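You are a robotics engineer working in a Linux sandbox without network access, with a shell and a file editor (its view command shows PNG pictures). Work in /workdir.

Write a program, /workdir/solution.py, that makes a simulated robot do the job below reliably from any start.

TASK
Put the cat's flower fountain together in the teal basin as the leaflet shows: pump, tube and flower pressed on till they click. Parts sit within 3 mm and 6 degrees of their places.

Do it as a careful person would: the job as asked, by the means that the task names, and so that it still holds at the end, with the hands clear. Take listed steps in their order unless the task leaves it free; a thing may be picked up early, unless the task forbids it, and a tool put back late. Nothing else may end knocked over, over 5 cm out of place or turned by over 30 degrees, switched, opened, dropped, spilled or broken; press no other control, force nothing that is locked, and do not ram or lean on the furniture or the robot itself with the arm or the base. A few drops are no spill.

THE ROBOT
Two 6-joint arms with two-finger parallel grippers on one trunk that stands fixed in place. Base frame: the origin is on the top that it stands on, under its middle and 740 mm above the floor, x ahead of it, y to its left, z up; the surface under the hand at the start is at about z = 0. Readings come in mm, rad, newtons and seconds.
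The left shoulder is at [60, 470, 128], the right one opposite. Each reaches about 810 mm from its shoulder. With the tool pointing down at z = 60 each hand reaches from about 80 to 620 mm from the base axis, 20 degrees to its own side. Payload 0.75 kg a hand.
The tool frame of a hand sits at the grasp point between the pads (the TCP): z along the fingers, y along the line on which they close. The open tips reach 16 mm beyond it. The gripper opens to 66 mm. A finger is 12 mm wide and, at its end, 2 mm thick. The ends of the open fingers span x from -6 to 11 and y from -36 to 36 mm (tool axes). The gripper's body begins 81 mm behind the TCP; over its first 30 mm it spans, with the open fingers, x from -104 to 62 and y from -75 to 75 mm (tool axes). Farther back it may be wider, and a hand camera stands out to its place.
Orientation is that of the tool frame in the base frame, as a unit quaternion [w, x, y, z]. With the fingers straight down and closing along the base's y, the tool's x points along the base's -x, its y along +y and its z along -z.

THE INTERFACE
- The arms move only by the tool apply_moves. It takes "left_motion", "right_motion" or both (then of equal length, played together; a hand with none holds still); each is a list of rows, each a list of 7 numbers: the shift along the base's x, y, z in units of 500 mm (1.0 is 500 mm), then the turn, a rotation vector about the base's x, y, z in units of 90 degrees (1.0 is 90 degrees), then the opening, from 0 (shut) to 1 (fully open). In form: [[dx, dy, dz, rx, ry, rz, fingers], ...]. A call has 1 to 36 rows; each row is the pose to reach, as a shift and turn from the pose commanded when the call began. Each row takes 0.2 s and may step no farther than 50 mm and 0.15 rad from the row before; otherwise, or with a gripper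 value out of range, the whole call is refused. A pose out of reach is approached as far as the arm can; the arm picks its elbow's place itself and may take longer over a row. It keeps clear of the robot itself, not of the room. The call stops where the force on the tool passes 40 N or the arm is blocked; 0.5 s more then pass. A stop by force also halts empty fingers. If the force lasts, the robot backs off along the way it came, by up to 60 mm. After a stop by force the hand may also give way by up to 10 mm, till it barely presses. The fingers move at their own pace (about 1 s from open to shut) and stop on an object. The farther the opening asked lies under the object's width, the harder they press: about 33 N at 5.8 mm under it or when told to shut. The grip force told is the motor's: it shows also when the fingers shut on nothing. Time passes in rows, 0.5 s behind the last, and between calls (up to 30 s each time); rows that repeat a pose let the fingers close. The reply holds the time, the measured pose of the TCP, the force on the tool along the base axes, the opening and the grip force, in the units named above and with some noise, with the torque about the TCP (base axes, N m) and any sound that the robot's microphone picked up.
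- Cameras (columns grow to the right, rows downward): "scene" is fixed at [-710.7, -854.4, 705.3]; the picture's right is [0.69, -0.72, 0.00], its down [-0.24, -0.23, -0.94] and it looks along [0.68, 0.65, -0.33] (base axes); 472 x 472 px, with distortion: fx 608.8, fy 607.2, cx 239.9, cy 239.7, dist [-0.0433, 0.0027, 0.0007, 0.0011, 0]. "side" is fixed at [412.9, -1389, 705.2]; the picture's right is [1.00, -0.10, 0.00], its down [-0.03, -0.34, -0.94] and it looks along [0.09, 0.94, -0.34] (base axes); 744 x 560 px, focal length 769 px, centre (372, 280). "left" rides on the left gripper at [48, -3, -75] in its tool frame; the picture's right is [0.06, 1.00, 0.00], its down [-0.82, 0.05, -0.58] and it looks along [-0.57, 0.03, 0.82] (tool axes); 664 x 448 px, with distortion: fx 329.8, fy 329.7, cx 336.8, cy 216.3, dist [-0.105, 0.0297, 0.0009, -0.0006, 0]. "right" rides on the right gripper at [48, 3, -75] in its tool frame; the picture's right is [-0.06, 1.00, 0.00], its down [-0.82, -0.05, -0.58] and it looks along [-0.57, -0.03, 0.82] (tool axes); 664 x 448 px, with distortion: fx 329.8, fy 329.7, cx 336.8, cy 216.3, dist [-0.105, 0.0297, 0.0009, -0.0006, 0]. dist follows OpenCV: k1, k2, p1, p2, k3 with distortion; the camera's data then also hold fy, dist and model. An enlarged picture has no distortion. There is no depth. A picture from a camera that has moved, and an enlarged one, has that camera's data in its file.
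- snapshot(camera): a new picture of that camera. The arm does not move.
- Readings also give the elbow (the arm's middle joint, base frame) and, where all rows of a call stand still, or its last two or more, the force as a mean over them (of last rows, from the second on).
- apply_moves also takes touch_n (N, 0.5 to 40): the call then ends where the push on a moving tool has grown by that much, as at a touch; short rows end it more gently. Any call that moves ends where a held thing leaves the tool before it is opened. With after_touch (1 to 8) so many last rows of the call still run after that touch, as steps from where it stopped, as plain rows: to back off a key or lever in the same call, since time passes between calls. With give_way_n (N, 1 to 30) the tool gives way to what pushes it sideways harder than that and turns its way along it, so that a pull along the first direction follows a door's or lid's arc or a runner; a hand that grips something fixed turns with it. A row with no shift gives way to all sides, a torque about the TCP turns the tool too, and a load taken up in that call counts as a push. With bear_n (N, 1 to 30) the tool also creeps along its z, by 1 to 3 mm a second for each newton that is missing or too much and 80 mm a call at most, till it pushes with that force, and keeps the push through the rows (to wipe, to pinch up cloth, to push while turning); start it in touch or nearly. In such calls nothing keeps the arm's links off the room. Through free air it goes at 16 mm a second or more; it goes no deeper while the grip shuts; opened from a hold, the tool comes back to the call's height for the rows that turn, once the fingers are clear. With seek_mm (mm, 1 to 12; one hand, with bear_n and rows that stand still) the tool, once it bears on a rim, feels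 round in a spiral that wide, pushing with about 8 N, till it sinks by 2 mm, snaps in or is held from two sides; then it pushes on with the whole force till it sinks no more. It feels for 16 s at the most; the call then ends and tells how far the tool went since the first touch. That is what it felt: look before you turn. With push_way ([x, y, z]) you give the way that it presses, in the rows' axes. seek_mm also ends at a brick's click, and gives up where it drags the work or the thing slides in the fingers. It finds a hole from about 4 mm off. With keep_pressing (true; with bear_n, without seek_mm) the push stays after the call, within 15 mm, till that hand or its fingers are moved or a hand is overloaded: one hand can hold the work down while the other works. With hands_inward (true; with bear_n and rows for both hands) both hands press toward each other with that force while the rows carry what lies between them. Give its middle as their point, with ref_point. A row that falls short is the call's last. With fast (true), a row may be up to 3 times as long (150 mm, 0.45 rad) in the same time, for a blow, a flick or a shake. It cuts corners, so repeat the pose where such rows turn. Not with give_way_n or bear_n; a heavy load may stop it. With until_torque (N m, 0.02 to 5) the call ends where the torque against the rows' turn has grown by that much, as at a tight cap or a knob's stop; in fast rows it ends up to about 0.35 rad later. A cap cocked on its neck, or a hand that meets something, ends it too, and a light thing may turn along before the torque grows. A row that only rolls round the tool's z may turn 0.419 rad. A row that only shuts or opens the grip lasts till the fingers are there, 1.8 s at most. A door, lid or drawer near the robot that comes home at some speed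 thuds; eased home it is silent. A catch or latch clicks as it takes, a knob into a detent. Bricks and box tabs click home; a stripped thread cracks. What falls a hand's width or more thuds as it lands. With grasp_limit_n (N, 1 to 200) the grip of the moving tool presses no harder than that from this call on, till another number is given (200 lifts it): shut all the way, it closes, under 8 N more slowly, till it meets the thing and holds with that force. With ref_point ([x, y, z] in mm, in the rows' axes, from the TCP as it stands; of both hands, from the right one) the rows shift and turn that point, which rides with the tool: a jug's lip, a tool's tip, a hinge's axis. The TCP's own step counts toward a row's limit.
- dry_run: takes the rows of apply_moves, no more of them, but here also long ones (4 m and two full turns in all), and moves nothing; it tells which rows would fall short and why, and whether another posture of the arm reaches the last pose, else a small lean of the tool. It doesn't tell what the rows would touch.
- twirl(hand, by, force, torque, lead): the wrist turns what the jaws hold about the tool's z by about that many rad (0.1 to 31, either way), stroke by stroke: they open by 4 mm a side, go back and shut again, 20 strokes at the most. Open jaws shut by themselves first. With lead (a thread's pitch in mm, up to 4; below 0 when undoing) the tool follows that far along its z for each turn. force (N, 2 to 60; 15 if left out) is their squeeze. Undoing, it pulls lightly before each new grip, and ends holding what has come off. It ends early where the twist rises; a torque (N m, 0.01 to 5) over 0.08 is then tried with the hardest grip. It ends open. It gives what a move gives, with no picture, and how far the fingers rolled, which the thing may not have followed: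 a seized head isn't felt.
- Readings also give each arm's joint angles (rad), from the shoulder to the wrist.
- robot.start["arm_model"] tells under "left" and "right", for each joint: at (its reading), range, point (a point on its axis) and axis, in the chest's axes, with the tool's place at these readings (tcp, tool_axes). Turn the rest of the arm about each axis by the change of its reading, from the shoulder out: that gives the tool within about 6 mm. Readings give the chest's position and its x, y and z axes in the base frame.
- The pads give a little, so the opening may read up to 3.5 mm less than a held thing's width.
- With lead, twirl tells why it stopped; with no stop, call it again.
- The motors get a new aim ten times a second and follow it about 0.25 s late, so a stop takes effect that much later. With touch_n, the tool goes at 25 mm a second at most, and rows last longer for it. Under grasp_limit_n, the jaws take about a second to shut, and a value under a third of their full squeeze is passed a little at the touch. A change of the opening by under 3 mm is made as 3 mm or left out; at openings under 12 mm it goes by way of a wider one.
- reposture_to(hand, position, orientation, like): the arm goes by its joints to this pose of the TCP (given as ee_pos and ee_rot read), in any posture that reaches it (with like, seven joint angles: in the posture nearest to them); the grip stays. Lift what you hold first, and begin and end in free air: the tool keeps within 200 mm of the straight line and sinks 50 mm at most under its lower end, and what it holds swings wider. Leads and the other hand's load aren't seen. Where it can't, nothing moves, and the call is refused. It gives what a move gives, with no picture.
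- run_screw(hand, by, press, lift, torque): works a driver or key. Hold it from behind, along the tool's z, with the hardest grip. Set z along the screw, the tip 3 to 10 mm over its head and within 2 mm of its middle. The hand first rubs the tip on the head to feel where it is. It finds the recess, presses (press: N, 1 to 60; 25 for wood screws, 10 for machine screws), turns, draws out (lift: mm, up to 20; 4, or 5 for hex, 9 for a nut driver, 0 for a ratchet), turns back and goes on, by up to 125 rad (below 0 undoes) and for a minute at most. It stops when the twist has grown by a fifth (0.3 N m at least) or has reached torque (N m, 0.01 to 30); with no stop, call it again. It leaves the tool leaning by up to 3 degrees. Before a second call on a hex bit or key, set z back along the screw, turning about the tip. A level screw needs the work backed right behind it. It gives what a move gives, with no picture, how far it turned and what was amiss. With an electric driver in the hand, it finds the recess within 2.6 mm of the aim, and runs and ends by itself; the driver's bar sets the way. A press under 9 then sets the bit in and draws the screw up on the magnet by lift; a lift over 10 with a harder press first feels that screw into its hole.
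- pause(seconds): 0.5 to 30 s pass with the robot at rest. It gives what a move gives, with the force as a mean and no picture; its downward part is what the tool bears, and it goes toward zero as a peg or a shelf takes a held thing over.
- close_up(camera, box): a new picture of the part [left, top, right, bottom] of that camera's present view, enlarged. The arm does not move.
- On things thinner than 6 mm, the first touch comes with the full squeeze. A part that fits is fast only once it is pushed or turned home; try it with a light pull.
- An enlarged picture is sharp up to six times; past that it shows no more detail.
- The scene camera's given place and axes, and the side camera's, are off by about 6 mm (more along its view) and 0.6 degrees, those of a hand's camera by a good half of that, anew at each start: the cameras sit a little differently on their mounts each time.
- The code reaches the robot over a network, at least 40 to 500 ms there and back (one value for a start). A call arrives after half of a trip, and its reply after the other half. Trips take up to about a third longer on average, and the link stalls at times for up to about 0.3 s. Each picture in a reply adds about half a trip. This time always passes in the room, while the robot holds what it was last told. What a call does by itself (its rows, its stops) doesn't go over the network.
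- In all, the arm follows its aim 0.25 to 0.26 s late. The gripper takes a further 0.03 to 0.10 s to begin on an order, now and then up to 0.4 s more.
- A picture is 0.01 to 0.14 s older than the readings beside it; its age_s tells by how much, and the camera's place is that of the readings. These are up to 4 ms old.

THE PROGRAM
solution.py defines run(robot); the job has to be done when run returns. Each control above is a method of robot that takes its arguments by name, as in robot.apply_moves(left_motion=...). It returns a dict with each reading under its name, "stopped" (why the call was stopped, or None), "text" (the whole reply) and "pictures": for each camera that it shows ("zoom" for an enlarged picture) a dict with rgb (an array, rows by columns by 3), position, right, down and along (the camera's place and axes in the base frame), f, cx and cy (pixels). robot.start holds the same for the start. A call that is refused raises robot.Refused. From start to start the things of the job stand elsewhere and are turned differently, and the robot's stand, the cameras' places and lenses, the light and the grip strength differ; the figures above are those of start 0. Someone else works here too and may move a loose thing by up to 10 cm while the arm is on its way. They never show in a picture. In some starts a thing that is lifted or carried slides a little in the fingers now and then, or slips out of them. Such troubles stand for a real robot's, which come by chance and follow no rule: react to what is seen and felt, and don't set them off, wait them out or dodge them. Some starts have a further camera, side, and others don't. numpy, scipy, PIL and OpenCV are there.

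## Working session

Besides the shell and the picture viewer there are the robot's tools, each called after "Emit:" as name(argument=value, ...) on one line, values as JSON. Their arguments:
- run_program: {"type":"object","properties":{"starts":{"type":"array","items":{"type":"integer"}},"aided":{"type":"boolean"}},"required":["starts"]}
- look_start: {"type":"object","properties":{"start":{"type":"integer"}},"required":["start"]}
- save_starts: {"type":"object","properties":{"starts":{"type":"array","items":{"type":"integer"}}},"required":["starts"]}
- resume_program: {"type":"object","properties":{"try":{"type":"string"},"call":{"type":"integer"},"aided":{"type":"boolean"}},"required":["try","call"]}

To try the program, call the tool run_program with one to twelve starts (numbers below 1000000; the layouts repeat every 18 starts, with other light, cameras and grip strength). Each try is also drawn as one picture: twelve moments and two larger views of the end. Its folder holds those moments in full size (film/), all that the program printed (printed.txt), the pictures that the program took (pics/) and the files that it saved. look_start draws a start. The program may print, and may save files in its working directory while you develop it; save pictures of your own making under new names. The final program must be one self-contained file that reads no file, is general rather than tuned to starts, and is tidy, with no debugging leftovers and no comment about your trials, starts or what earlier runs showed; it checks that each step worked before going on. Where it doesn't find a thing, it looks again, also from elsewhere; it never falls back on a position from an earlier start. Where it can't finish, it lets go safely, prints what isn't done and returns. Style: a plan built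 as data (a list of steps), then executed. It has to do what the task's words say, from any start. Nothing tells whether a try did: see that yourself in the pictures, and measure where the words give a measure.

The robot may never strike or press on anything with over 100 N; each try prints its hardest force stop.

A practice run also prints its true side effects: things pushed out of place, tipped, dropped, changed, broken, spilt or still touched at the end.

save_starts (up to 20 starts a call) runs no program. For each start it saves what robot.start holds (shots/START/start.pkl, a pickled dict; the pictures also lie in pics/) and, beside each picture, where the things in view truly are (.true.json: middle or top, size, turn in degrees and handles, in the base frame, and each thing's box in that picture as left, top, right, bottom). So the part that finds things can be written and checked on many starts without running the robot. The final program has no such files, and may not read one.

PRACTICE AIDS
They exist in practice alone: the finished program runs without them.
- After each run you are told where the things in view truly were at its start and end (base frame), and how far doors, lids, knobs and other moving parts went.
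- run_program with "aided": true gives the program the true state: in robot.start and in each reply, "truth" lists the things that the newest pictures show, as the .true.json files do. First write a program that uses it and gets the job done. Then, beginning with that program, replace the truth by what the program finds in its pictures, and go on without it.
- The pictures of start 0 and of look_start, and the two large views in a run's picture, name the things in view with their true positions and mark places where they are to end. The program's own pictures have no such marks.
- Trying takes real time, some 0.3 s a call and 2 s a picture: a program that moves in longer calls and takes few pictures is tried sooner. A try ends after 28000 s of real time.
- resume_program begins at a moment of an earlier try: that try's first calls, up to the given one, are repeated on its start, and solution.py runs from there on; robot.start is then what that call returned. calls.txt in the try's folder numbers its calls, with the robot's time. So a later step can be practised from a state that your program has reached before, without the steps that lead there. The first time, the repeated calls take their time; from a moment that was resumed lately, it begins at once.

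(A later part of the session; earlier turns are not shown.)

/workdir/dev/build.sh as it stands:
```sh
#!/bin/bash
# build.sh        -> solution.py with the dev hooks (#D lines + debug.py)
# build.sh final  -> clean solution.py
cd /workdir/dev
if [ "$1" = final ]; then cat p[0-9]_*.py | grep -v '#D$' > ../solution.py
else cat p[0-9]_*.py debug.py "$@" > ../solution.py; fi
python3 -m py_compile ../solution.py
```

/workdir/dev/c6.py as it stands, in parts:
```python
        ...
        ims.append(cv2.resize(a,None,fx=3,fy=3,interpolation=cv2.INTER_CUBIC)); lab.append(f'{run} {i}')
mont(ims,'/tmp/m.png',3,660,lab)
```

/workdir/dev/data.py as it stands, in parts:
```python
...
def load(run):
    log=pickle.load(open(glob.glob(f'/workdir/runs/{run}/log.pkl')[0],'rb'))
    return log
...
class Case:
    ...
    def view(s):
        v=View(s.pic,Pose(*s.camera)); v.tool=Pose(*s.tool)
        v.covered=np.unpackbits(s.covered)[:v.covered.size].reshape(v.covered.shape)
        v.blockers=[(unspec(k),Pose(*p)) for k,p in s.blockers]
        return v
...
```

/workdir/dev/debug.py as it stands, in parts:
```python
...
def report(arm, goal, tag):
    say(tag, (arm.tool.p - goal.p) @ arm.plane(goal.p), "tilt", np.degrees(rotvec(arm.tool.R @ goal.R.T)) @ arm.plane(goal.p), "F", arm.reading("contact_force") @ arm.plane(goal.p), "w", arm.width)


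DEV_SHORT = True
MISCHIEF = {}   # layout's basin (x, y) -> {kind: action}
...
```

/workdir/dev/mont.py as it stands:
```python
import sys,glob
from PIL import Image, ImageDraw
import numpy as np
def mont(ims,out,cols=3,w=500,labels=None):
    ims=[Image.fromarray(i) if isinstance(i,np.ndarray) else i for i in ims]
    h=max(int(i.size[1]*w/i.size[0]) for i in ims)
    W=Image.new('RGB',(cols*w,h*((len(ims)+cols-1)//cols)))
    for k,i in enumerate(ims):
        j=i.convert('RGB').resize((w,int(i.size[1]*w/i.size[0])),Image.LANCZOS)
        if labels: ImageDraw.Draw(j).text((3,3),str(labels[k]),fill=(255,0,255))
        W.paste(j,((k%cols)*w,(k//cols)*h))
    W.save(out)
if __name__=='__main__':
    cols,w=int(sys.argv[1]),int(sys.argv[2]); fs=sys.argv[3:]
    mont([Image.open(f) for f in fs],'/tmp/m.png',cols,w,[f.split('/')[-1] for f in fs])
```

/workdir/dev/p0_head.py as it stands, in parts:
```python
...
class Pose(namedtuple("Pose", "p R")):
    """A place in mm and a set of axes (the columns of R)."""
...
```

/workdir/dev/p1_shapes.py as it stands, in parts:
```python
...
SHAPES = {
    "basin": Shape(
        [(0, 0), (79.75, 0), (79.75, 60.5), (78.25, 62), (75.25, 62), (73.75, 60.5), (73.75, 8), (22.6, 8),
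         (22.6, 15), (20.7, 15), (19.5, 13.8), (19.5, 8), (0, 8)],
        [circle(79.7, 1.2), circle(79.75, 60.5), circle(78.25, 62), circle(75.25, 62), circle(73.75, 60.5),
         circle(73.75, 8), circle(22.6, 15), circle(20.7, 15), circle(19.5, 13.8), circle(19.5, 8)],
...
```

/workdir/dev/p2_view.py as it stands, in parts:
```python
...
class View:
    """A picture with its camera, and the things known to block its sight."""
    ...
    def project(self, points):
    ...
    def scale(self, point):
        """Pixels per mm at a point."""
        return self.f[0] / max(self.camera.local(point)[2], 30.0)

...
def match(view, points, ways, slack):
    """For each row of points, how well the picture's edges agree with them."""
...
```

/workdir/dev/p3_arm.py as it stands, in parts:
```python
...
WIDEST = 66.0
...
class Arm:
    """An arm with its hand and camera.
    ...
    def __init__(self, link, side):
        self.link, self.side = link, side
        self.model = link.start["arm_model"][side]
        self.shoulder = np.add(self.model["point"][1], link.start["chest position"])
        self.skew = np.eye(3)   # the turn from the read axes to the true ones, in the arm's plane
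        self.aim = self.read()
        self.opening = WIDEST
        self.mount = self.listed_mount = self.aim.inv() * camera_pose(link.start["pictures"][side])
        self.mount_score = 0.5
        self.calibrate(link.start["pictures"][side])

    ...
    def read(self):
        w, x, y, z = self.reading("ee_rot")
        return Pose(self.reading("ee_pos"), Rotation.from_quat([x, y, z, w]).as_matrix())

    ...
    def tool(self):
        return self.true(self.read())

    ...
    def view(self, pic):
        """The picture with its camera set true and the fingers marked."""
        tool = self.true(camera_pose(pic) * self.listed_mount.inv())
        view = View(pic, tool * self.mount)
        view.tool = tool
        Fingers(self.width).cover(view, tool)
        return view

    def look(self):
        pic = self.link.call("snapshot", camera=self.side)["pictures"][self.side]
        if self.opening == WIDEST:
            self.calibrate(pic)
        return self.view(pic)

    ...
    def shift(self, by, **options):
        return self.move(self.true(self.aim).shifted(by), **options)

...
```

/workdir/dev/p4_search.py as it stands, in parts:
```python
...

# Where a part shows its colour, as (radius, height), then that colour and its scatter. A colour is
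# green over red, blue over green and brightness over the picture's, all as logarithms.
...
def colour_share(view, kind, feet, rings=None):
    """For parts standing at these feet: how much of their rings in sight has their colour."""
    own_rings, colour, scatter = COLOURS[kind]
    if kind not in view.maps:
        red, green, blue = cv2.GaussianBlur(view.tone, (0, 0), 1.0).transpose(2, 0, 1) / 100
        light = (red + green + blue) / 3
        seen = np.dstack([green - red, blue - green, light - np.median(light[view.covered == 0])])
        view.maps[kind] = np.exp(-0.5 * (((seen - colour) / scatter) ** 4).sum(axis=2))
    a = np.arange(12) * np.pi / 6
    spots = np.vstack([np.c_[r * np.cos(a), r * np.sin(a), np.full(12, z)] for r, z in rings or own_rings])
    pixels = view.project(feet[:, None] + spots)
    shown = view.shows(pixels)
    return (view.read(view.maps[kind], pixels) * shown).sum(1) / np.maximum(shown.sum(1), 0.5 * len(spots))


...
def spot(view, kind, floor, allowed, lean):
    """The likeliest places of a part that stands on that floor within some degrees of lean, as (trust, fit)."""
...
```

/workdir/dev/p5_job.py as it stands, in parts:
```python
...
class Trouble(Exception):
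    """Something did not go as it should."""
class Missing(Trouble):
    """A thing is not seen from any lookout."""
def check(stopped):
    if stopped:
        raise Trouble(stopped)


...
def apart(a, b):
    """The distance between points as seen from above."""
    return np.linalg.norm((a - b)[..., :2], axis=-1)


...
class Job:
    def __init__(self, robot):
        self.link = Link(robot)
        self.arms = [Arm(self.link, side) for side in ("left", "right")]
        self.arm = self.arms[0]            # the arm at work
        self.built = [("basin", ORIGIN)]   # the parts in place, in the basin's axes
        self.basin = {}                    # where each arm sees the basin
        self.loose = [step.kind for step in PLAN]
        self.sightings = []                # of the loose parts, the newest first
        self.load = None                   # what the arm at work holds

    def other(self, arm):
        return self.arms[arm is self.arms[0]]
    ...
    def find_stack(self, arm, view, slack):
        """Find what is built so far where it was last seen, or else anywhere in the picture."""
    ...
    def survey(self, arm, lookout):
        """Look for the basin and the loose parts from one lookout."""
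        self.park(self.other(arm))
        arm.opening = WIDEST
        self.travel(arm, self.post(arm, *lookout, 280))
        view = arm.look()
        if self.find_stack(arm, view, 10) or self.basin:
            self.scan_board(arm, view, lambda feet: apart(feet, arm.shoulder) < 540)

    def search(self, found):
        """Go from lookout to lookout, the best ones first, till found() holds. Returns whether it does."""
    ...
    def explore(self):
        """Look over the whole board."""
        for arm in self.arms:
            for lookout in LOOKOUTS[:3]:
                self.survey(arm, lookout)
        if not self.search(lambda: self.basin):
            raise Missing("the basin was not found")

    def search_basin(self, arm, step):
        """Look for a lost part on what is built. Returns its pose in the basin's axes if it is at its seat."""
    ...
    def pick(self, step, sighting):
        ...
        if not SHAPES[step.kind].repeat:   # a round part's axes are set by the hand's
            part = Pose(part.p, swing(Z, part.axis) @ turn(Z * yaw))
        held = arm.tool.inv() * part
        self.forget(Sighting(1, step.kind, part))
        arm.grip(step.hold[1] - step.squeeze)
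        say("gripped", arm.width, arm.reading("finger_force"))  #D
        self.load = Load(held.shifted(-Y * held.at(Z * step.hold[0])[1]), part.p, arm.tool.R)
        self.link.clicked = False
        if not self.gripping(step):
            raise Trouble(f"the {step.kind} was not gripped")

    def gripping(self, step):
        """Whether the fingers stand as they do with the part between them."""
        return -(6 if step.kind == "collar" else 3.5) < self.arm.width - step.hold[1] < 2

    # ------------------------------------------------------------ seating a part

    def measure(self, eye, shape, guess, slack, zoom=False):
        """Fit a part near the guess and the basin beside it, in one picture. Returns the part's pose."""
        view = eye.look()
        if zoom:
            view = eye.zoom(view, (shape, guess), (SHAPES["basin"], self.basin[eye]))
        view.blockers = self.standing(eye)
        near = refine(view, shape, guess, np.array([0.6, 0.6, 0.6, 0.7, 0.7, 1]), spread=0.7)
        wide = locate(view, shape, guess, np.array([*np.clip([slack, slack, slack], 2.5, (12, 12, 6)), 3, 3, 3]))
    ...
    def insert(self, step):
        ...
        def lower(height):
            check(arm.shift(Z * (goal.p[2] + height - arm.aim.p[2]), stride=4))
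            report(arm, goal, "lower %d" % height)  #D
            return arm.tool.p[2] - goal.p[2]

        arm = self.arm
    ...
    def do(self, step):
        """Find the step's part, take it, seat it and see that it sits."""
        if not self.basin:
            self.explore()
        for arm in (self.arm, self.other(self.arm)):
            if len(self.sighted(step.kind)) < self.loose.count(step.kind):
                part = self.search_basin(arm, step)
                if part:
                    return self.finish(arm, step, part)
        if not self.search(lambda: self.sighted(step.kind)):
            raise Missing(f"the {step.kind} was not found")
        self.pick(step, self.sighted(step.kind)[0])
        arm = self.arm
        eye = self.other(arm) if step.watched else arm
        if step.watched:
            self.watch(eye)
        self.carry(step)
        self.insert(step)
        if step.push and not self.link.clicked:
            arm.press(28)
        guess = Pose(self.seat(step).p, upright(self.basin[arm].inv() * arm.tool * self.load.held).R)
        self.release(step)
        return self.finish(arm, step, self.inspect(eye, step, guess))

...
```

```bash
cd /workdir/dev; cat > d7.py <<'E'
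from data import *
class L:
    def __init__(s,start): s.start=start; s.readings=dict(start)
say=lambda *a:None
import vt; vt.say=say
for run in ['020_start125','019_start107']:
    log=load(run); link=L(log[0][2]); arms={h:Arm(link,h) for h in('left','right')}
    for n,kw,r in log[1:]:
        if n=='apply_moves': link.readings=r
        if n!='snapshot': continue
        a=arms[kw['camera']]
        if a.read().p[2]<255: continue
        v=a.view(r['pictures'][a.side])
        red, green, blue = cv2.GaussianBlur(v.tone, (0, 0), 1.0).transpose(2, 0, 1) / 100
        m=v.covered==0
        print(run,a.side,a.read().p.round(),np.array([np.median((green-red)[m]),np.median((blue-green)[m]),np.median(((red+green+blue)/3)[m])]))
E
python3 d7.py
```

```text
020_start125 left [326. 133. 280.] [ 0.1  -0.03  4.99]
020_start125 left [264. 208. 280.] [ 0.09 -0.05  4.87]
020_start125 left [209. 279. 283.] [ 0.09 -0.06  4.99]
020_start125 right [ 325. -134.  284.] [-0.02 -0.12  4.92]
020_start125 right [ 265. -209.  283.] [-0.02 -0.12  4.99]
020_start125 right [ 210. -279.  287.] [-0.02 -0.13  5.05]
020_start125 left [325. 131. 276.] [ 0.09 -0.04  4.95]
020_start125 left [263. 206. 276.] [ 0.09 -0.05  4.96]
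020_start125 left [206. 276. 279.] [ 0.09 -0.06  5.01]
020_start125 right [ 324. -134.  287.] [-0.03 -0.12  4.87]
020_start125 right [ 264. -210.  288.] [-0.02 -0.12  4.99]
020_start125 right [ 208. -281.  288.] [-0.02 -0.13  5.07]
020_start125 left [431. 331. 274.] [ 0.09 -0.05  5.12]
020_start125 left [143. 151. 277.] [ 0.08 -0.06  5.04]
020_start125 left [290. 382. 278.] [ 0.09 -0.06  5.  ]
020_start125 left [108. 286. 281.] [ 0.08 -0.06  5.06]
020_start125 left [188. 375. 281.] [ 0.08 -0.06  5.12]
020_start125 right [ 431. -333.  286.] [-0.02 -0.12  5.1 ]
020_start125 right [ 144. -156.  286.] [-0.03 -0.13  5.06]
020_start125 right [ 290. -384.  286.] [-0.02 -0.12  4.98]
020_start125 right [ 106. -290.  290.] [-0.03 -0.14  5.06]
020_start125 right [ 189. -378.  292.] [-0.02 -0.12  5.  ]
019_start107 left [326. 134. 279.] [-0.05 -0.11  5.31]
019_start107 left [263. 208. 279.] [-0.05 -0.12  5.31]
019_start107 left [208. 280. 282.] [-0.06 -0.12  5.25]
019_start107 right [ 325. -133.  282.] [-0.05 -0.13  5.16]
019_start107 right [ 266. -208.  282.] [-0.05 -0.13  5.26]
019_start107 right [ 209. -279.  286.] [-0.05 -0.13  5.31]
019_start107 left [324. 133. 272.] [-0.05 -0.11  5.28]
019_start107 left [262. 208. 274.] [-0.06 -0.12  5.27]
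019_start107 left [208. 277. 276.] [-0.06 -0.13  5.33]
019_start107 right [ 326. -133.  284.] [-0.05 -0.13  5.27]
019_start107 right [ 265. -209.  282.] [-0.05 -0.13  5.23]
019_start107 right [ 209. -280.  287.] [-0.05 -0.13  5.28]
019_start107 left [435. 336. 274.] [-0.05 -0.13  5.33]
019_start107 left [144. 154. 273.] [-0.06 -0.14  5.25]
019_start107 left [292. 381. 276.] [-0.06 -0.13  5.31]
019_start107 left [110. 287. 276.] [-0.06 -0.14  5.32]
019_start107 left [189. 377. 278.] [-0.06 -0.12  5.35]
019_start107 right [ 434. -334.  282.] [-0.05 -0.12  5.34]
019_start107 right [ 146. -155.  285.] [-0.05 -0.13  5.37]
019_start107 right [ 294. -385.  285.] [-0.04 -0.12  5.21]
019_start107 right [ 108. -290.  286.] [-0.05 -0.14  5.35]
019_start107 right [ 190. -378.  290.] [-0.04 -0.12  5.31]
```

```bash
cd /workdir/dev; cp p4_search.py old_p4_020.txt; cp p5_job.py old_p5_020.txt; cp p3_arm.py old_p3_020.txt
python3 - <<'E'
import re
s=open('p4_search.py').read()
a=s.index('# Where a part shows its colour'); b=s.index('    a = np.arange(12) * np.pi / 6')
s=s[:a]+'''# Where a part shows its colour, as (radius, height), then that colour and its scatter. Hues are
# counted from the camera's tint and brightness from the picture's median.
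COLOURS = {
    "basin": ([(77, 62), (60, 50)], (0.4, 0.07, -0.2), (0.26, 0.14, 0.9)),
    "pump": ([(12, 30), (16, 20)], (0.03, 0.1, -0.8), (0.09, 0.1, 0.6)),
    "collar": ([(24.5, 22)], (0.5, 0.52, -0.45), (0.3, 0.32, 0.75)),
    "tube": ([(4, 52), (4, 34), (4, 16)], (0.37, -0.56, -0.75), (0.26, 0.35, 0.9)),
    "dish": ([(74.5, 18.3), (58, 8)], (0.03, 0.09, 0.28), (0.08, 0.08, 0.4)),
    "pod": ([(8, 14), (16, 14)], (0.02, 0.1, -0.78), (0.09, 0.1, 0.55)),
    "disc": ([(40, 6), (74, 6)], (0.03, 0.09, 0.05), (0.08, 0.08, 0.5)),
    "flower": ([(3, 32), (7, 30)], (-0.02, -0.48, 0.12), (0.14, 0.32, 0.45)),
}


def colours(view):
    """Green over red, blue over green and brightness, as logarithms: for each pixel, and their medians."""
    if "colours" not in view.maps:
        red, green, blue = cv2.GaussianBlur(view.tone, (0, 0), 1.0).transpose(2, 0, 1) / 100
        seen = np.dstack([green - red, blue - green, (red + green + blue) / 3])
        view.maps["colours"] = seen, np.median(seen[view.covered == 0], axis=0)
    return view.maps["colours"]


def colour_share(view, kind, feet, rings=None):
    """For parts standing at these feet: how much of their rings in sight has their colour."""
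    own_rings, colour, scatter = COLOURS[kind]
    if kind not in view.maps:
        seen, median = colours(view)
        view.maps[kind] = np.exp(-0.5 * (((seen - np.r_[view.tint, median[2]] - colour) / scatter) ** 4).sum(axis=2))
'''+s[b:]
open('p4_search.py','w').write(s)
s=open('p3_arm.py').read()
s=s.replace('''        self.opening = WIDEST
        self.mount =''','''        self.opening = WIDEST
        self.tint = np.zeros(2)   # the hues that the board has in this camera
        self.mount =''')
s=s.replace("        view.tool = tool\n        Fingers","        view.tool, view.tint = tool, self.tint\n        Fingers")
open('p3_arm.py','w').write(s)
s=open('p5_job.py').read()
s=s.replace('''        view = arm.look()
        if self.find_stack(arm, view, 10) or self.basin:''','''        view = arm.look()
        view.tint = arm.tint = colours(view)[1][:2]
        if self.find_stack(arm, view, 10) or self.basin:''')
s=s.replace('''        if not self.search(lambda: self.basin):
            raise Missing("the basin was not found")
''','''        if not self.search(lambda: self.basin):
            raise Missing("the basin was not found")
        self.explored = True
''')
s=s.replace('''        if not self.basin:
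            self.explore()''','''        if not self.explored:
            self.explore()''')
s=s.replace('''        self.load = None                   # what the arm at work holds
''','''        self.load = None                   # what the arm at work holds
        self.explored = False
''')
open('p5_job.py','w').write(s)
E
cat > d8.py <<'E'
import sys
from data import *
mode=sys.argv[1]; part=int(sys.argv[2]); step=int(sys.argv[3])
if mode=='old': exec(open('old_p4_020.txt').read())
R=pickle.load(open('colours.pkl','rb'))
rng=np.random.default_rng(part)
out=[]
for i,r in list(enumerate(R))[part::step]:
    pic=dict(r['pic'])
    if mode=='odd':
        g=np.exp(rng.normal(0,0.07,3)+rng.uniform(-0.4,0.15)); gam=np.exp(rng.uniform(-.2,.2))
        pic['rgb']=np.clip(255*(np.asarray(pic['rgb'])[:,:,:3]/255.*g)**gam+rng.normal(0,2,(448,664,3)),0,255).astype(np.uint8)
    v=View(pic,Pose(*r['camera'])); v.covered=np.unpackbits(r['covered'])[:v.covered.size].reshape(v.covered.shape)
    if mode!='old': v.tint=colours(v)[1][:2]
    for kind in COLOURS:
        allowed=(lambda f:True) if kind=='basin' else (lambda f:(apart(f,r['basin'])>85))
        found=spot(v,kind,r['floor'],allowed,4 if kind=='basin' else 1.5)
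        true=[p for p in r['parts'] if p[0]==kind]
        for p in true:
            out.append(('true',kind,i,max([t for t,f in found if apart(f.pose.p,p[1])<8],default=0),p[2],p[3]))
        for t,f in found:
            if t>0.45 and not any(apart(f.pose.p,p[1])<8 for p in true):
                o=[p[0] for p in r['parts'] if apart(f.pose.p,p[1])<25]
                out.append(('false',kind,i,t,o,f.pose.p))
pickle.dump(out,open(f'/tmp/spot_{mode}_{part}.pkl','wb'))
E
(time python3 d8.py old 0 1) > /tmp/o1.txt 2>&1 &
(time python3 d8.py new 0 1) > /tmp/o2.txt 2>&1; wait; cat /tmp/o1.txt /tmp/o2.txt
```

```text
Still running in the background as job /tmp/bash_jobs.1000/60c56fe3106d (pid 7091).
```

```bash
cd /workdir; grep -n -B22 -A14 STUCK runs/020_start121/log.txt | cut -c1-220 | head -90
```

```text
119-159   [70] stack score 0.76 seen 3264 moved [ 0.8  1.2 -4.6] turned [-1.9 -2.8 -0.0] 
120-164   [71] stack score 0.68 seen 2813 moved [1.0 1.5 0.8] turned [-0.1  0.1 -0.0] 
121-167   [72] stack score 0.66 seen 1343 moved [-0.9 -3.1 -0.9] turned [-0.0  0.4  0.0] 
122-168   [73] spot disc score 0.47 seen 1605 moved [-1.7 -0.2  1.2] turned [-0.2 -1.1  0.4] trust 0.47 at [346.0 277.0  28.0]
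123-168   [74] spot dish score 0.82 seen 1832 moved [-0.1  0.0  0.1] turned [-0.2 -0.1 -0.2] trust 0.82 at [348.0 278.0  11.0]
124-168 pick dish yaw -67 of -67 open 54 room 120
125-171   [75] see dish score 0.86 seen 1557 moved [7.5 4.6 2.0] turned [ 0.7 -0.9  2.3] 
126-174   [76] see dish score 0.81 seen 1451 moved [ 0.3  0.6 -1.2] turned [ 0.4 -0.2  0.4] 
127-174 above [ 0.1 -1.2 26.3]
128-176   [77] see dish score 0.81 seen 1568 moved [ 0.3  0.6 -0.2] turned [ 0.3 -0.1  0.3] 
129-176 down [ 0.8 -1.6  0.8]
130-177 gripped 26.5 32.9
131-180   [78] stack score 0.73 seen 3142 moved [-1.8 -0.4  5.1] turned [ 1.9  2.8 -0.0] 
132-185   [79] part score 0.71 seen 2378 moved [ 1.9 -1.4 -2.2] turned [-0.2 -1.2  1.0] near 0.33 wide 0.71
133-185   [80] stack score 0.79 seen 2608 moved [ 0.1 -0.2  0.2] turned [-0.0  0.0 -0.0] 
134-188   [81] part score 0.71 seen 2337 moved [-0.4  0.0 -0.8] turned [0.1 0.0 1.8] near 0.71 wide 0.71
135-188   [82] stack score 0.79 seen 2693 moved [ 0.1  0.1 -0.1] turned [ 0.0 -0.0 -0.0] 
136-191   [83] part score 0.71 seen 2314 moved [ 0.0  0.5 -0.2] turned [0.1 0.1 0.7] near 0.71 wide 0.71
137-191   [84] stack score 0.78 seen 2491 moved [-0.0  0.1  0.0] turned [ 0.0  0.0 -0.0] 
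138-191 over [-0.5  0.5  4.5] tilt 0.4 [([1.0, 1.0, 90.0], [118.0, 140.0], 0)]
139-192 lower 51 [-0.5  0.6 50.7] tilt [0.1 0.4 0.2] F [-0.5 -0.6 -0.1] w 26.5
140-193 lower -2 [ 2.4  1.2 31.9] tilt [ 0.3 -2.5  0.3] F [-15.2   1.3  33.7] w 26.5
141:193 STUCK 31.92044949569609
142-196   [85] part score 0.68 seen 2190 moved [0.6 0.1 4.9] turned [-5.0 -1.1 -1.4] near 0.27 wide 0.68
143-196   [86] stack score 0.74 seen 2402 moved [-2.9  5.3  4.2] turned [-2.1  0.0 -0.0] 
144-201   [87] part score 0.73 seen 2198 moved [ 0.0 -1.1 -0.0] turned [ 0.1 -0.2  2.8] near 0.71 wide 0.73
145-201   [88] stack score 0.45 seen 2453 moved [-1.7 10.6  0.2] turned [ 0.2  0.7 -0.0] 
146-201 over [11.1 -4.1  6.1] tilt 1.0 [([0.0, -16.0, 96.0], [121.0, 148.0], 2)]
147-205   [89] part score 0.72 seen 2188 moved [ 1.5  0.4 -0.4] turned [ 0.3  0.1 -0.0] near 0.72 wide 0.72
148-205   [90] stack score 0.76 seen 2562 moved [ 3.5  8.0 -3.8] turned [ 1.8 -0.8 -0.0] 
149-205 over [ 1.2 -1.2  7.4] tilt 2.1 [([-1.0, -2.0, 93.0], [117.0, 146.0], 2)]
150-210   [91] part score 0.72 seen 2248 moved [ 0.7 -0.3  1.0] turned [-0.3 -0.3 -1.0] near 0.71 wide 0.72
151-210   [92] stack score 0.76 seen 2522 moved [ 0.0 -0.0 -0.0] turned [-0.0 -0.0 -0.0] 
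152-210 over [-1.2  0.9  6.1] tilt 0.3 [([0.0, 2.0, 92.0], [120.0, 141.0], 0)]
153-211 lower 51 [-0.6  0.5 50.8] tilt [-0.2 -0.3  0.1] F [1.9 0.2 0.2] w 26.5
154-212 lower -2 [-1.0  0.7  0.3] tilt [-0.0 -0.7  0.4] F [2.1 0.6 2.8] w 26.5
155-216   [93] stack score 0.66 seen 2796 moved [0.5 1.1 0.0] turned [ 0.1 -0.0 -1.6] 
156-216   [94] inspect score 0.74 seen 2034 moved [-0.1 -0.1  0.0] turned [-0.0  0.0 -0.6] near 0.74 wide 0.75
157-216 colour 0.57
158-216 CONFIRM dish (array([-0.1, -0.1,  0.0]), 'tilt 0.0') [([0.0, 1.0, 25.0], [54.0, 74.0], 0)]
159-219 pick pod yaw 78 of 78 open 66 room 21
160-222   [95] see pod score 0.87 seen 485 moved [-8.1 -0.2 -0.1] turned [-1.3 -0.1 -0.0] 
161-225   [96] see pod score 0.90 seen 500 moved [-3.5  2.8  0.9] turned [-1.5 -0.7 -0.0] 
162-225 above [-1.0 -4.0 24.1]
163-227   [97] see pod score 0.90 seen 500 moved [-0.2 -0.4  0.3] turned [-1.4 -0.6 -0.0] 
164-227 above [-0.3  0.1 24.7]
165-229   [98] see pod score 0.94 seen 540 moved [-0.6  0.8  0.2] turned [-1.7 -0.8 -0.0] 
166-229 down [-0.7 -0.7 -0.5]
167-230 gripped 38.5 15.9
168-234   [99] part score 0.91 seen 396 moved [ 0.9 -0.4  0.2] turned [-1.5 -1.0  0.0] near 0.91 wide 0.92
169-234   [100] stack score 0.70 seen 1482 moved [-11.9   8.1  -3.4] turned [-1.6 -1.5 -5.9] 
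170-236   [101] part score 0.92 seen 390 moved [-0.0  0.0  0.0] turned [-0.2 -0.0  0.0] near 0.92 wide 0.91
171-236   [102] stack score 0.65 seen 1530 moved [-2.3 -1.4  0.0] turned [ 0.3 -0.1 -0.2] 
172-240   [103] part score 0.94 seen 391 moved [-0.1 -0.2  0.1] turned [-0.1 -0.1  0.0] near 0.94 wide 0.94
173-240   [104] stack score 0.67 seen 1471 moved [ 0.1 -1.0  0.4] turned [-0.0  0.1 -0.2] 
174-240 over [-0.3 -0.1  4.8] tilt 0.4 [([-67.0, -147.0, -24.0], [8.0, 22.0], 0), ([7.0, -42.0, 34.0], [66.0, 80.0], 0)]
175-241 lower -2 [ 1.6 -0.0  3.9] tilt [-0.0 -0.2 -0.1] F [-1.9 -0.2 11.1] w 38.5
176:241 STUCK 3.856673413439694
177-243   [105] part score 0.91 seen 390 moved [ 0.2 -0.1  0.2] turned [-0.0 -0.1  0.0] near 0.91 wide 0.91
178-243   [106] stack score 0.70 seen 1626 moved [ 1.3 -0.3 -0.6] turned [-0.0 -0.2 -4.6] 
179-245   [107] part score 0.90 seen 389 moved [-0.2 -0.1 -0.2] turned [-0.0  0.0 -0.0] near 0.90 wide 0.90
180-245   [108] stack score 0.71 seen 1554 moved [-0.9  0.2  0.3] turned [0.2 0.2 0.1] 
181-245 over [-1.4 -0.6  4.8] tilt 0.5 [([-67.0, -147.0, -24.0], [8.0, 22.0], 0), ([5.0, -44.0, 34.0], [66.0, 80.0], 0)]
182-246 lower -2 [-0.6 -0.5  0.3] tilt [-0.3  0.3 -0.2] F [-0.4 -1.5  6.4] w 38.5
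183-249   [109] stack score 0.73 seen 2321 moved [ 0.7 -1.1 -0.1] turned [-0.1 -0.4  0.9] 
184-250   [110] inspect score 0.94 seen 731 moved [-0.1 -0.2  0.1] turned [-0.4  0.4  0.0] near 0.94 wide 0.94
185-250 colour 0.99
186-250 CONFIRM pod (array([-0.1, -0.2,  0.1]), 'tilt 0.5') [([-67.0, -147.0, -24.0], [8.0, 22.0], 0), ([5.0, -42.0, 25.0], [57.0, 71.0], 0)]
187-250 pick pod yaw 70 of 70 open 66 room 33
188-254   [111] see pod score 0.89 seen 517 moved [-16.6  -3.2   3.5] turned [ 0.2  0.3 -0.0] 
189-256   [112] see pod score 0.90 seen 493 moved [-2.0 -1.0 -0.4] turned [ 0.4  0.7 -0.0] 
190-256 above [ 2.0 -0.5 27.6]
```

```bash
cd /workdir; grep -h STOPPED runs/01[678]_*/log.txt runs/020_*/log.txt | cut -d' ' -f2- | sed 's/^ *[0-9]* //; s/[0-9.]\+/N/g' | sort | uniq -c | sort -rn | cut -c1-260; grep -h -A1 "^[0-9]* lower 51\|^[0-9]* lower 32" runs/01[678]_*/log.txt runs/020_*/log.txt | grep "lower -2" | awk -F'F ' '{print $2}' | tr '\n' ';'
```

```text
     26 STOPPED stopped in row N (left hand): the held thing left the tool; the commanded pose is now the measured one
[1.1 0.1 2.7] w 26.8;[ 1.0 -0.3  1.5] w 29.3;[-0.4  1.1  5.0] w 26.5;[-1.2 -0.7  4.4] w 29.4;[0.4 0.4 5.5] w 26.5;[ 1.1 -0.4  0.1] w 29.1;[2.0 2.0 2.6] w 26.6;[ 0.6 -0.6  2.7] w 28.8;[-0.7  0.9  2.7] w 26.9;[-0.1 -0.1  3.2] w 28.5;[0.8 0.1 3.3] w 26.8;[-0.5 -0.3  3.3] w 29.3;[ 0.0 -0.4  6.2] w 26.7;[0.3 0.4 5.8] w 29.0;[-0.0  0.4  6.8] w 26.7;[ 1.1 -0.4  0.3] w 29.0;[0.0 0.0 2.7] w 27.1;[0.2 0.1 0.6] w 29.0;[-0.5  0.1  4.1] w 26.6;[ 0.4 -1.2  7.1] w 28.5;[1.3 0.4 3.6] w 26.9;[ 0.8 -0.2  0.5] w 28.6;[ 0.2 -0.4  3.5] w 26.6;[-1.1 -0.8  6.6] w 28.8;[-0.7 -0.2  4.3] w 27.1;[ 0.0 -0.1  2.0] w 28.7;[0.7 0.0 2.6] w 26.9;[1.2 0.5 4.2] w 29.1;[-1.4  0.6  5.7] w 27.3;[ 0.3 -0.2  7.1] w 28.6;[-0.0 -1.0  4.9] w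 27.1;[-0.1 -0.4  6.1] w 28.9;[-1.8 -0.1  6.5] w 26.9;[ 1.9 -0.2 -0.3] w 28.5;[-1.7  0.4  3.0] w 27.1;[ 0.6 -1.2  2.5] w 29.0;[-0.5 -0.1  4.3] w 27.1;[ 1.2 -2.1  4.8] w 28.6;[ 0.8 -0.5  4.4] w 27.0;[ 1.6 -1.7  0.0] w 29.3;[-0.4  0.3  7.8] w 27.2;[ 0.3 -0.3  9.6] w 29.3;[-0.8  0.1  7.7] w 26.7;[-0.6 -0.1  1.0] w 29.4;[1.6 0.8 2.4] w 26.5;[-0.2  0.5  5.9] w 29.4;[-0.2 -0.4  3.2] w 26.6;[-0.3 -1.0  6.2] w 29.2;[-15.2   1.3  33.7] w 26.5;[2.1 0.6 2.8] w 26.5;[-0.4  0.1  2.1] w 28.6;[-1.0  1.1  6.3] w 26.9;[-0.8 -0.8  6.0] w 29.0;[1.1 0.5 2.7] w 27.1;[-1.1 -1.0  2.3] w 29.0;[-0.4  0.5  3.4] w 27.0;[0.6 0.3 0.7] w 28.7;[-0.4  0.3  3.9] w 27.1;[-0.6 -1.1  0.2] w 28.7;
```

```bash
cd /workdir/dev; cat /tmp/o1.txt /tmp/o2.txt; cat > d9.py <<'E'
import pickle,sys,numpy as np,glob
np.set_printoptions(suppress=True, linewidth=220, precision=2)
for mode in sys.argv[1:]:
    out=sum([pickle.load(open(f,'rb')) for f in glob.glob(f'/tmp/spot_{mode}_*.pkl')],[])
    print(mode)
    for kind in 'basin pump collar tube dish pod disc flower'.split():
        t=np.array([o[3] for o in out if o[0]=='true' and o[1]==kind])
        f=[o for o in out if o[0]=='false' and o[1]==kind]
        print('  %-7s n %3d  >0.45: %3d  >0.6: %3d  zero: %3d  median %.2f | false %3d (elsewhere %d, >0.6 elsewhere %d)'%(kind,len(t),(t>.45).sum(),(t>.6).sum(),(t==0).sum(),np.median(t),len(f),sum(not o[4] for o in f),sum(not o[4] and o[3]>.6 for o in f)))
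E
python3 d9.py old new
```

```text
real	12m2.475s
user	10m55.831s
sys	0m6.978s

real	12m20.773s
user	11m29.722s
sys	0m6.368s
old
  basin   n 136  >0.45: 135  >0.6:  91  zero:   0  median 0.63 | false  58 (elsewhere 45, >0.6 elsewhere 9)
  pump    n  70  >0.45:  68  >0.6:  67  zero:   2  median 0.78 | false 161 (elsewhere 13, >0.6 elsewhere 4)
  collar  n  81  >0.45:  69  >0.6:  66  zero:  11  median 0.70 | false   5 (elsewhere 5, >0.6 elsewhere 0)
  tube    n  43  >0.45:  43  >0.6:  37  zero:   0  median 0.69 | false  12 (elsewhere 12, >0.6 elsewhere 2)
  dish    n 124  >0.45:  64  >0.6:  63  zero:  60  median 0.62 | false   7 (elsewhere 7, >0.6 elsewhere 0)
  pod     n 156  >0.45: 148  >0.6: 147  zero:   8  median 0.80 | false  94 (elsewhere 27, >0.6 elsewhere 14)
  disc    n 111  >0.45:  57  >0.6:  57  zero:  54  median 0.62 | false  78 (elsewhere 18, >0.6 elsewhere 6)
  flower  n  44  >0.45:  42  >0.6:  42  zero:   0  median 0.83 | false  10 (elsewhere 10, >0.6 elsewhere 9)
new
  basin   n 136  >0.45: 136  >0.6: 100  zero:   0  median 0.64 | false  62 (elsewhere 48, >0.6 elsewhere 9)
  pump    n  70  >0.45:  69  >0.6:  69  zero:   1  median 0.78 | false 168 (elsewhere 13, >0.6 elsewhere 5)
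  collar  n  81  >0.45:  70  >0.6:  67  zero:  11  median 0.70 | false   6 (elsewhere 6, >0.6 elsewhere 0)
  tube    n  43  >0.45:  43  >0.6:  37  zero:   0  median 0.69 | false  14 (elsewhere 14, >0.6 elsewhere 2)
  dish    n 124  >0.45:  67  >0.6:  66  zero:  57  median 0.66 | false   8 (elsewhere 8, >0.6 elsewhere 1)
  pod     n 156  >0.45: 154  >0.6: 153  zero:   1  median 0.81 | false  98 (elsewhere 28, >0.6 elsewhere 14)
  disc    n 111  >0.45:  59  >0.6:  59  zero:  52  median 0.64 | false  80 (elsewhere 19, >0.6 elsewhere 8)
  flower  n  44  >0.45:  43  >0.6:  42  zero:   1  median 0.83 | false  10 (elsewhere 10, >0.6 elsewhere 10)
```

```bash
cd /workdir/dev; cat > d10.py <<'E'
import pickle,sys,numpy as np,glob
from collections import defaultdict
np.set_printoptions(suppress=True, linewidth=220, precision=2)
R=pickle.load(open('colours.pkl','rb'))
for mode in sys.argv[1:]:
    out=sum([pickle.load(open(f,'rb')) for f in glob.glob(f'/tmp/spot_{mode}_*.pkl')],[])
    print(mode)
    for kind in 'basin pump collar tube dish pod disc flower'.split():
        per=defaultdict(list); miss=[]
        for o in out:
            if o[0]=='true' and o[1]==kind:
                r=R[o[2]]
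                ps=[p for p in r['parts'] if p[0]==kind and p[2]==o[4]][0]
                d=np.linalg.norm(ps[1]-r['camera'][0])
                per[r['run']].append(o[3])
                if o[3]<.45 and d<500: miss.append((r['run'][9:],r['side'][0],r['k'],int(d),round(o[3],2),round(o[4],2),round(o[5],2)))
        print(kind,'hits per start',np.bincount([sum(t>.6 for t in v) for v in per.values()]),'miss',miss)
E
python3 d10.py new
```

```text
new
basin hits per start [2 4 3 6 9 6 1] miss []
pump hits per start [ 0  3 18 10] miss [('102', 'r', 4, 456, 0, np.float64(0.64), 0.81)]
collar hits per start [ 1  1 21  8] miss []
tube hits per start [ 2 21  8] miss []
dish hits per start [ 0  1 26  3  1] miss []
pod hits per start [ 0  0  0  0 10 14  6  1] miss [('104', 'r', 6, 413, 0, np.float64(0.67), 0.59), ('122', 'r', 6, 410, np.float64(0.29), np.float64(0.76), 0.7)]
disc hits per start [ 2  0 28  1] miss []
flower hits per start [ 1 14 14] miss [('124', 'r', 6, 394, 0, np.float64(0.78), 1.0)]
```

```bash
cd /workdir/dev; cat > d11.py <<'E'
import sys
from data import *
R=pickle.load(open('colours.pkl','rb'))
out=sum([pickle.load(open(f,'rb')) for f in glob.glob(f'/tmp/spot_{sys.argv[1]}_*.pkl')],[])
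ims=[]
for o in out:
    if o[0]=='false' and not o[4] and o[3]>.55 and o[1]!='basin':
        r=R[o[2]]; v=View(r['pic'],Pose(*r['camera']))
        c=v.project(o[5]+Z*SHAPES[o[1]].height/2); h=int((SHAPES[o[1]].radius+25)*v.scale(o[5]))+8
        im=cv2.copyMakeBorder(v.rgb,300,300,300,300,cv2.BORDER_CONSTANT)[int(c[1])+300-h:int(c[1])+300+h,int(c[0])+300-h:int(c[0])+300+h]
        im=cv2.resize(im,(140,140),interpolation=cv2.INTER_CUBIC)
        cv2.putText(im,'%s %.2f'%(o[1],o[3]),(2,12),0,.45,(255,0,255),1); cv2.putText(im,'%s%s%d'%(r['run'][9:],r['side'][0],r['k']),(2,134),0,.45,(255,0,255),1)
        ims.append((o[1],im))
ims=[i for k,i in sorted(ims,key=lambda x:x[0])]
while len(ims)%10: ims.append(ims[0]*0)
cv2.imwrite('/tmp/m.png',np.vstack([np.hstack(ims[i:i+10]) for i in range(0,len(ims),10)])[:,:,::-1])
E
python3 d11.py new; (python3 d8.py odd 0 2 >/tmp/o1.txt 2>&1 &) ; (python3 d8.py odd 1 2 > /tmp/o2.txt 2>&1 &)
```

```text
(no output)
```

View /tmp/m.png

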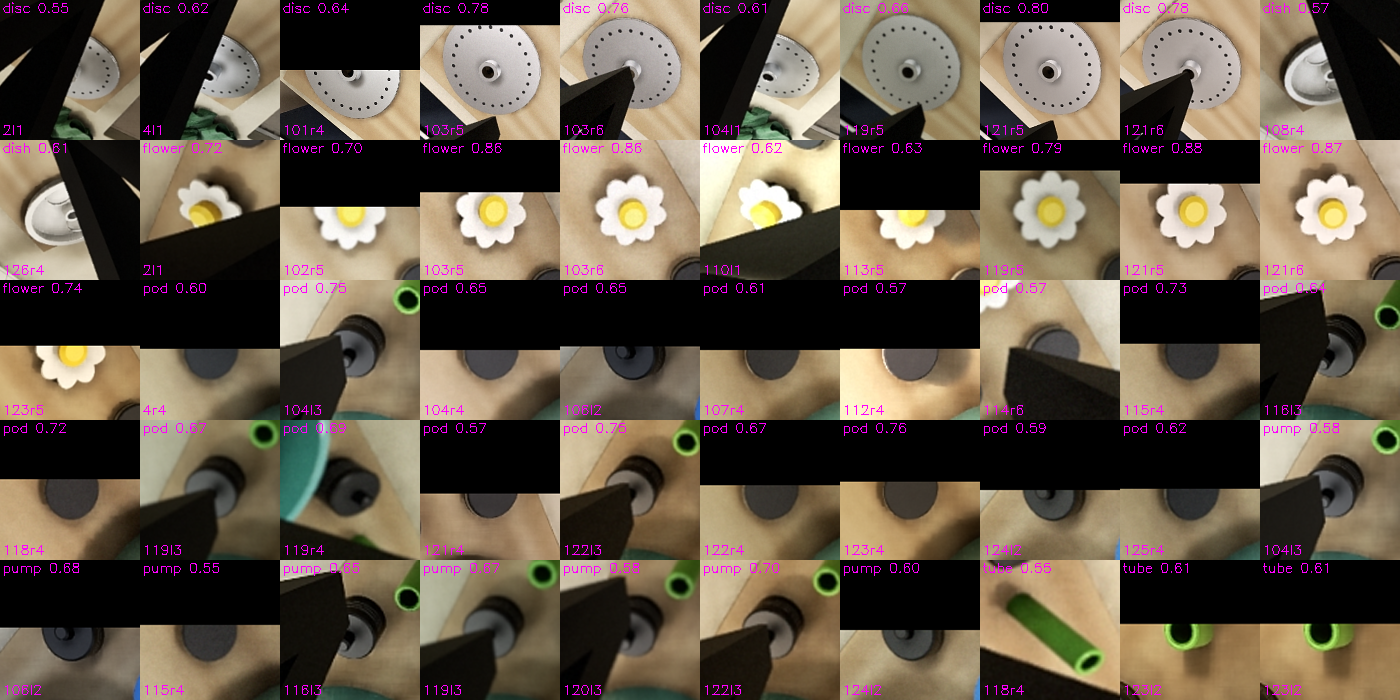

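```bash
cd /workdir; python3 - <<'E'
import glob,re
from collections import defaultdict
import numpy as np
rows=[]
for f in sorted(glob.glob('runs/01[678]_*/log.txt')+glob.glob('runs/020_*/log.txt')):
    G=defaultdict(dict)
    for l in open(f):
        m=re.match(r'\s*(\d+)\s+\[\d+\] spot (\w+) .*trust ([\d.]+) at \[(.*)\]',l)
        if m: G[int(m[1])][m[2]]=(float(m[3]),np.array(m[4].split(),float))
    for c,g in G.items():
        k=max(g,key=lambda k:g[k][0]); t,p=g[k]
        side='L' if p[1]>0 else 'R'
        exp='L' if k in('pump','collar','tube','dish') else 'R'
        if side!=exp and t>0.55 and abs(p[1])>60: print(f[5:17],c,{k:v[0] for k,v in g.items()},p)
        if 'pump' in g and 'pod' in g: rows.append((side,g['pump'][0],g['pod'][0]))
for s in 'LR':
    a=np.array([r[1:] for r in rows if r[0]==s]); d=a[:,0]-a[:,1]
    print(s,len(a),np.percentile(d,[0,5,25,50,75,95,100]).round(2))
E
```

```text
020_start122 17 {'pod': 0.57} [185. 122.   6.]
L 39 [-0.22  0.11  0.16  0.2   0.23  0.25  0.26]
R 76 [-0.45 -0.42 -0.38 -0.34 -0.31 -0.26 -0.21]
```

```bash
cd /workdir/dev; python3 - <<'E'
s=open('p5_job.py').read()
old='''            check(arm.shift(Z * (goal.p[2] + height - arm.aim.p[2]), stride=4))
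            report(arm, goal, "lower %d" % height)  #D
            return arm.tool.p[2] - goal.p[2]
'''
new='''            """Go down to that height over the seat, or till the part jams. Returns the height reached."""
            arm.shift(Z * (goal.p[2] + height - arm.aim.p[2]), stride=4, touch_n=30 if step.push else 14)
            report(arm, goal, "lower %d" % height)  #D
            self.check_hold(step)
            return arm.tool.p[2] - goal.p[2]
'''
assert old in s
s=s.replace(old,new)
old='''        if not self.gripping(step):
            raise Trouble(f"the {step.kind} slipped out")
        if step.kind'''
assert old in s
s=s.replace(old,'''        self.check_hold(step)
        if step.kind''')
old='''        if not self.gripping(step):
            raise Trouble(f"the {step.kind} was not gripped")
'''
assert old in s
s=s.replace(old,'''        self.check_hold(step)
''')
old='''    # ------------------------------------------------------------ seating a part
'''
s=s.replace(old,'''    def check_hold(self, step):
        if not self.gripping(step):
            raise Trouble(f"the {step.kind} is not between the fingers")

'''+old)
open('p5_job.py','w').write(s)
E
cd ..; for k in pump collar tube pod flower; do echo $k; awk -v k=$k '/ pick /{cur=$3} /lower/&&cur==k{split($0,a,"F "); gsub(/[\[\]]/,"",a[2]); split(a[2],b," "); printf "%d ", b[3]}' runs/018_*/log.txt runs/020_*/log.txt; echo; done; sleep 200; cat /tmp/o1.txt /tmp/o2.txt; ls /tmp/spot_*
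```

```text
pump
6 6 6 4 8 4 7 6 5 5 3 5 5 3 6 4 5 6 6 7 7 3 
collar
1 2 1 1 1 2 1 2 1 3 1 2 2 3 1 2 1 2 2 1 2 1 3 1 2 1 1 2 2 3 2 1 2 1 2 0 2 3 5 1 2 1 2 1 2 
tube
0 4 0 1 0 6 1 2 8 3 1 0 0 6 2 6 2 3 1 9 1 7 0 3 1 2 0 7 1 2 1 5 1 4 0 5 1 7 1 4 1 4 0 1 7 
pod
5 5 4 6 6 8 3 4 5 5 4 5 6 4 4 5 7 4 4 5 6 4 4 4 8 8 4 5 7 3 6 7 11 6 3 3 4 9 7 3 5 6 3 7 
flower
0 0 0 0 1 3 0 0 0 0 0 0 0 3 0 0 0 0 0 0 1 1 0 0 0 0 0 0 0 1 0 0 0 0 0 0 0 1 0 0 0 0 0 0 0 1 0 0 0 0 0 0 0 2 3 0 0 0 0 0 0 0 0 1 2 0 0 0 0 0 0 0 1 0 0 0 0 0 0 0 4 0 0 0 0 0 0 1 1 0 0 0 0 0 0 0 4 0 0 0 0 0 0 0 1 2 0 0 0 0 0 0 0 1 0 0 0 0 0 0 0 1 1 0 0 0 0 0 0 1 1 0 0 0 0 0 0 0 1 1 0 0 0 0 0 0 0 2 0 0 0 0 0 0 0 0 4 0 0 0 0 0 1 1 0 0 0 0 0 0 2 4 0 
/tmp/spot_new_0.pkl
/tmp/spot_old_0.pkl
```

```bash
cd /workdir/dev; sed -i 's/touch_n=30 if step.push else 14/touch_n=14/' p5_job.py; ./build.sh; while pgrep -f d8.py >/dev/null; do sleep 5; done; python3 d9.py odd; python3 d10.py odd | sed 's/np.float64//g'
```

```text
odd
  basin   n 136  >0.45: 136  >0.6:  94  zero:   0  median 0.64 | false  60 (elsewhere 48, >0.6 elsewhere 9)
  pump    n  70  >0.45:  69  >0.6:  69  zero:   1  median 0.78 | false 172 (elsewhere 16, >0.6 elsewhere 5)
  collar  n  81  >0.45:  70  >0.6:  68  zero:  11  median 0.70 | false   6 (elsewhere 6, >0.6 elsewhere 0)
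  tube    n  43  >0.45:  43  >0.6:  37  zero:   0  median 0.69 | false  13 (elsewhere 13, >0.6 elsewhere 2)
  dish    n 124  >0.45:  66  >0.6:  65  zero:  58  median 0.64 | false   7 (elsewhere 7, >0.6 elsewhere 1)
  pod     n 156  >0.45: 154  >0.6: 153  zero:   1  median 0.80 | false  97 (elsewhere 26, >0.6 elsewhere 14)
  disc    n 111  >0.45:  59  >0.6:  59  zero:  52  median 0.64 | false  79 (elsewhere 20, >0.6 elsewhere 9)
  flower  n  44  >0.45:  42  >0.6:  41  zero:   2  median 0.82 | false  10 (elsewhere 10, >0.6 elsewhere 9)
odd
basin hits per start [1 6 5 7 4 7 1] miss []
pump hits per start [ 0  3 18 10] miss [('102', 'r', 4, 456, 0, (0.64), 0.81)]
collar hits per start [ 1  0 22  8] miss []
tube hits per start [ 3 19  9] miss []
dish hits per start [ 0  2 25  3  1] miss [('115', 'l', 3, 416, 0, (0.88), 0.62)]
pod hits per start [ 0  0  0  0 10 14  6  1] miss [('104', 'r', 6, 413, 0, (0.67), 0.59), ('122', 'r', 6, 410, (0.28), (0.76), 0.7)]
disc hits per start [ 2  0 28  1] miss []
flower hits per start [ 1 15 13] miss [('124', 'r', 6, 394, 0, (0.78), 1.0)]
```

```bash
cd /workdir/dev; sed -i 's/^DEV_SHORT = True/DEV_SHORT = False/' debug.py; ./build.sh
```

```text
(no output)
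```

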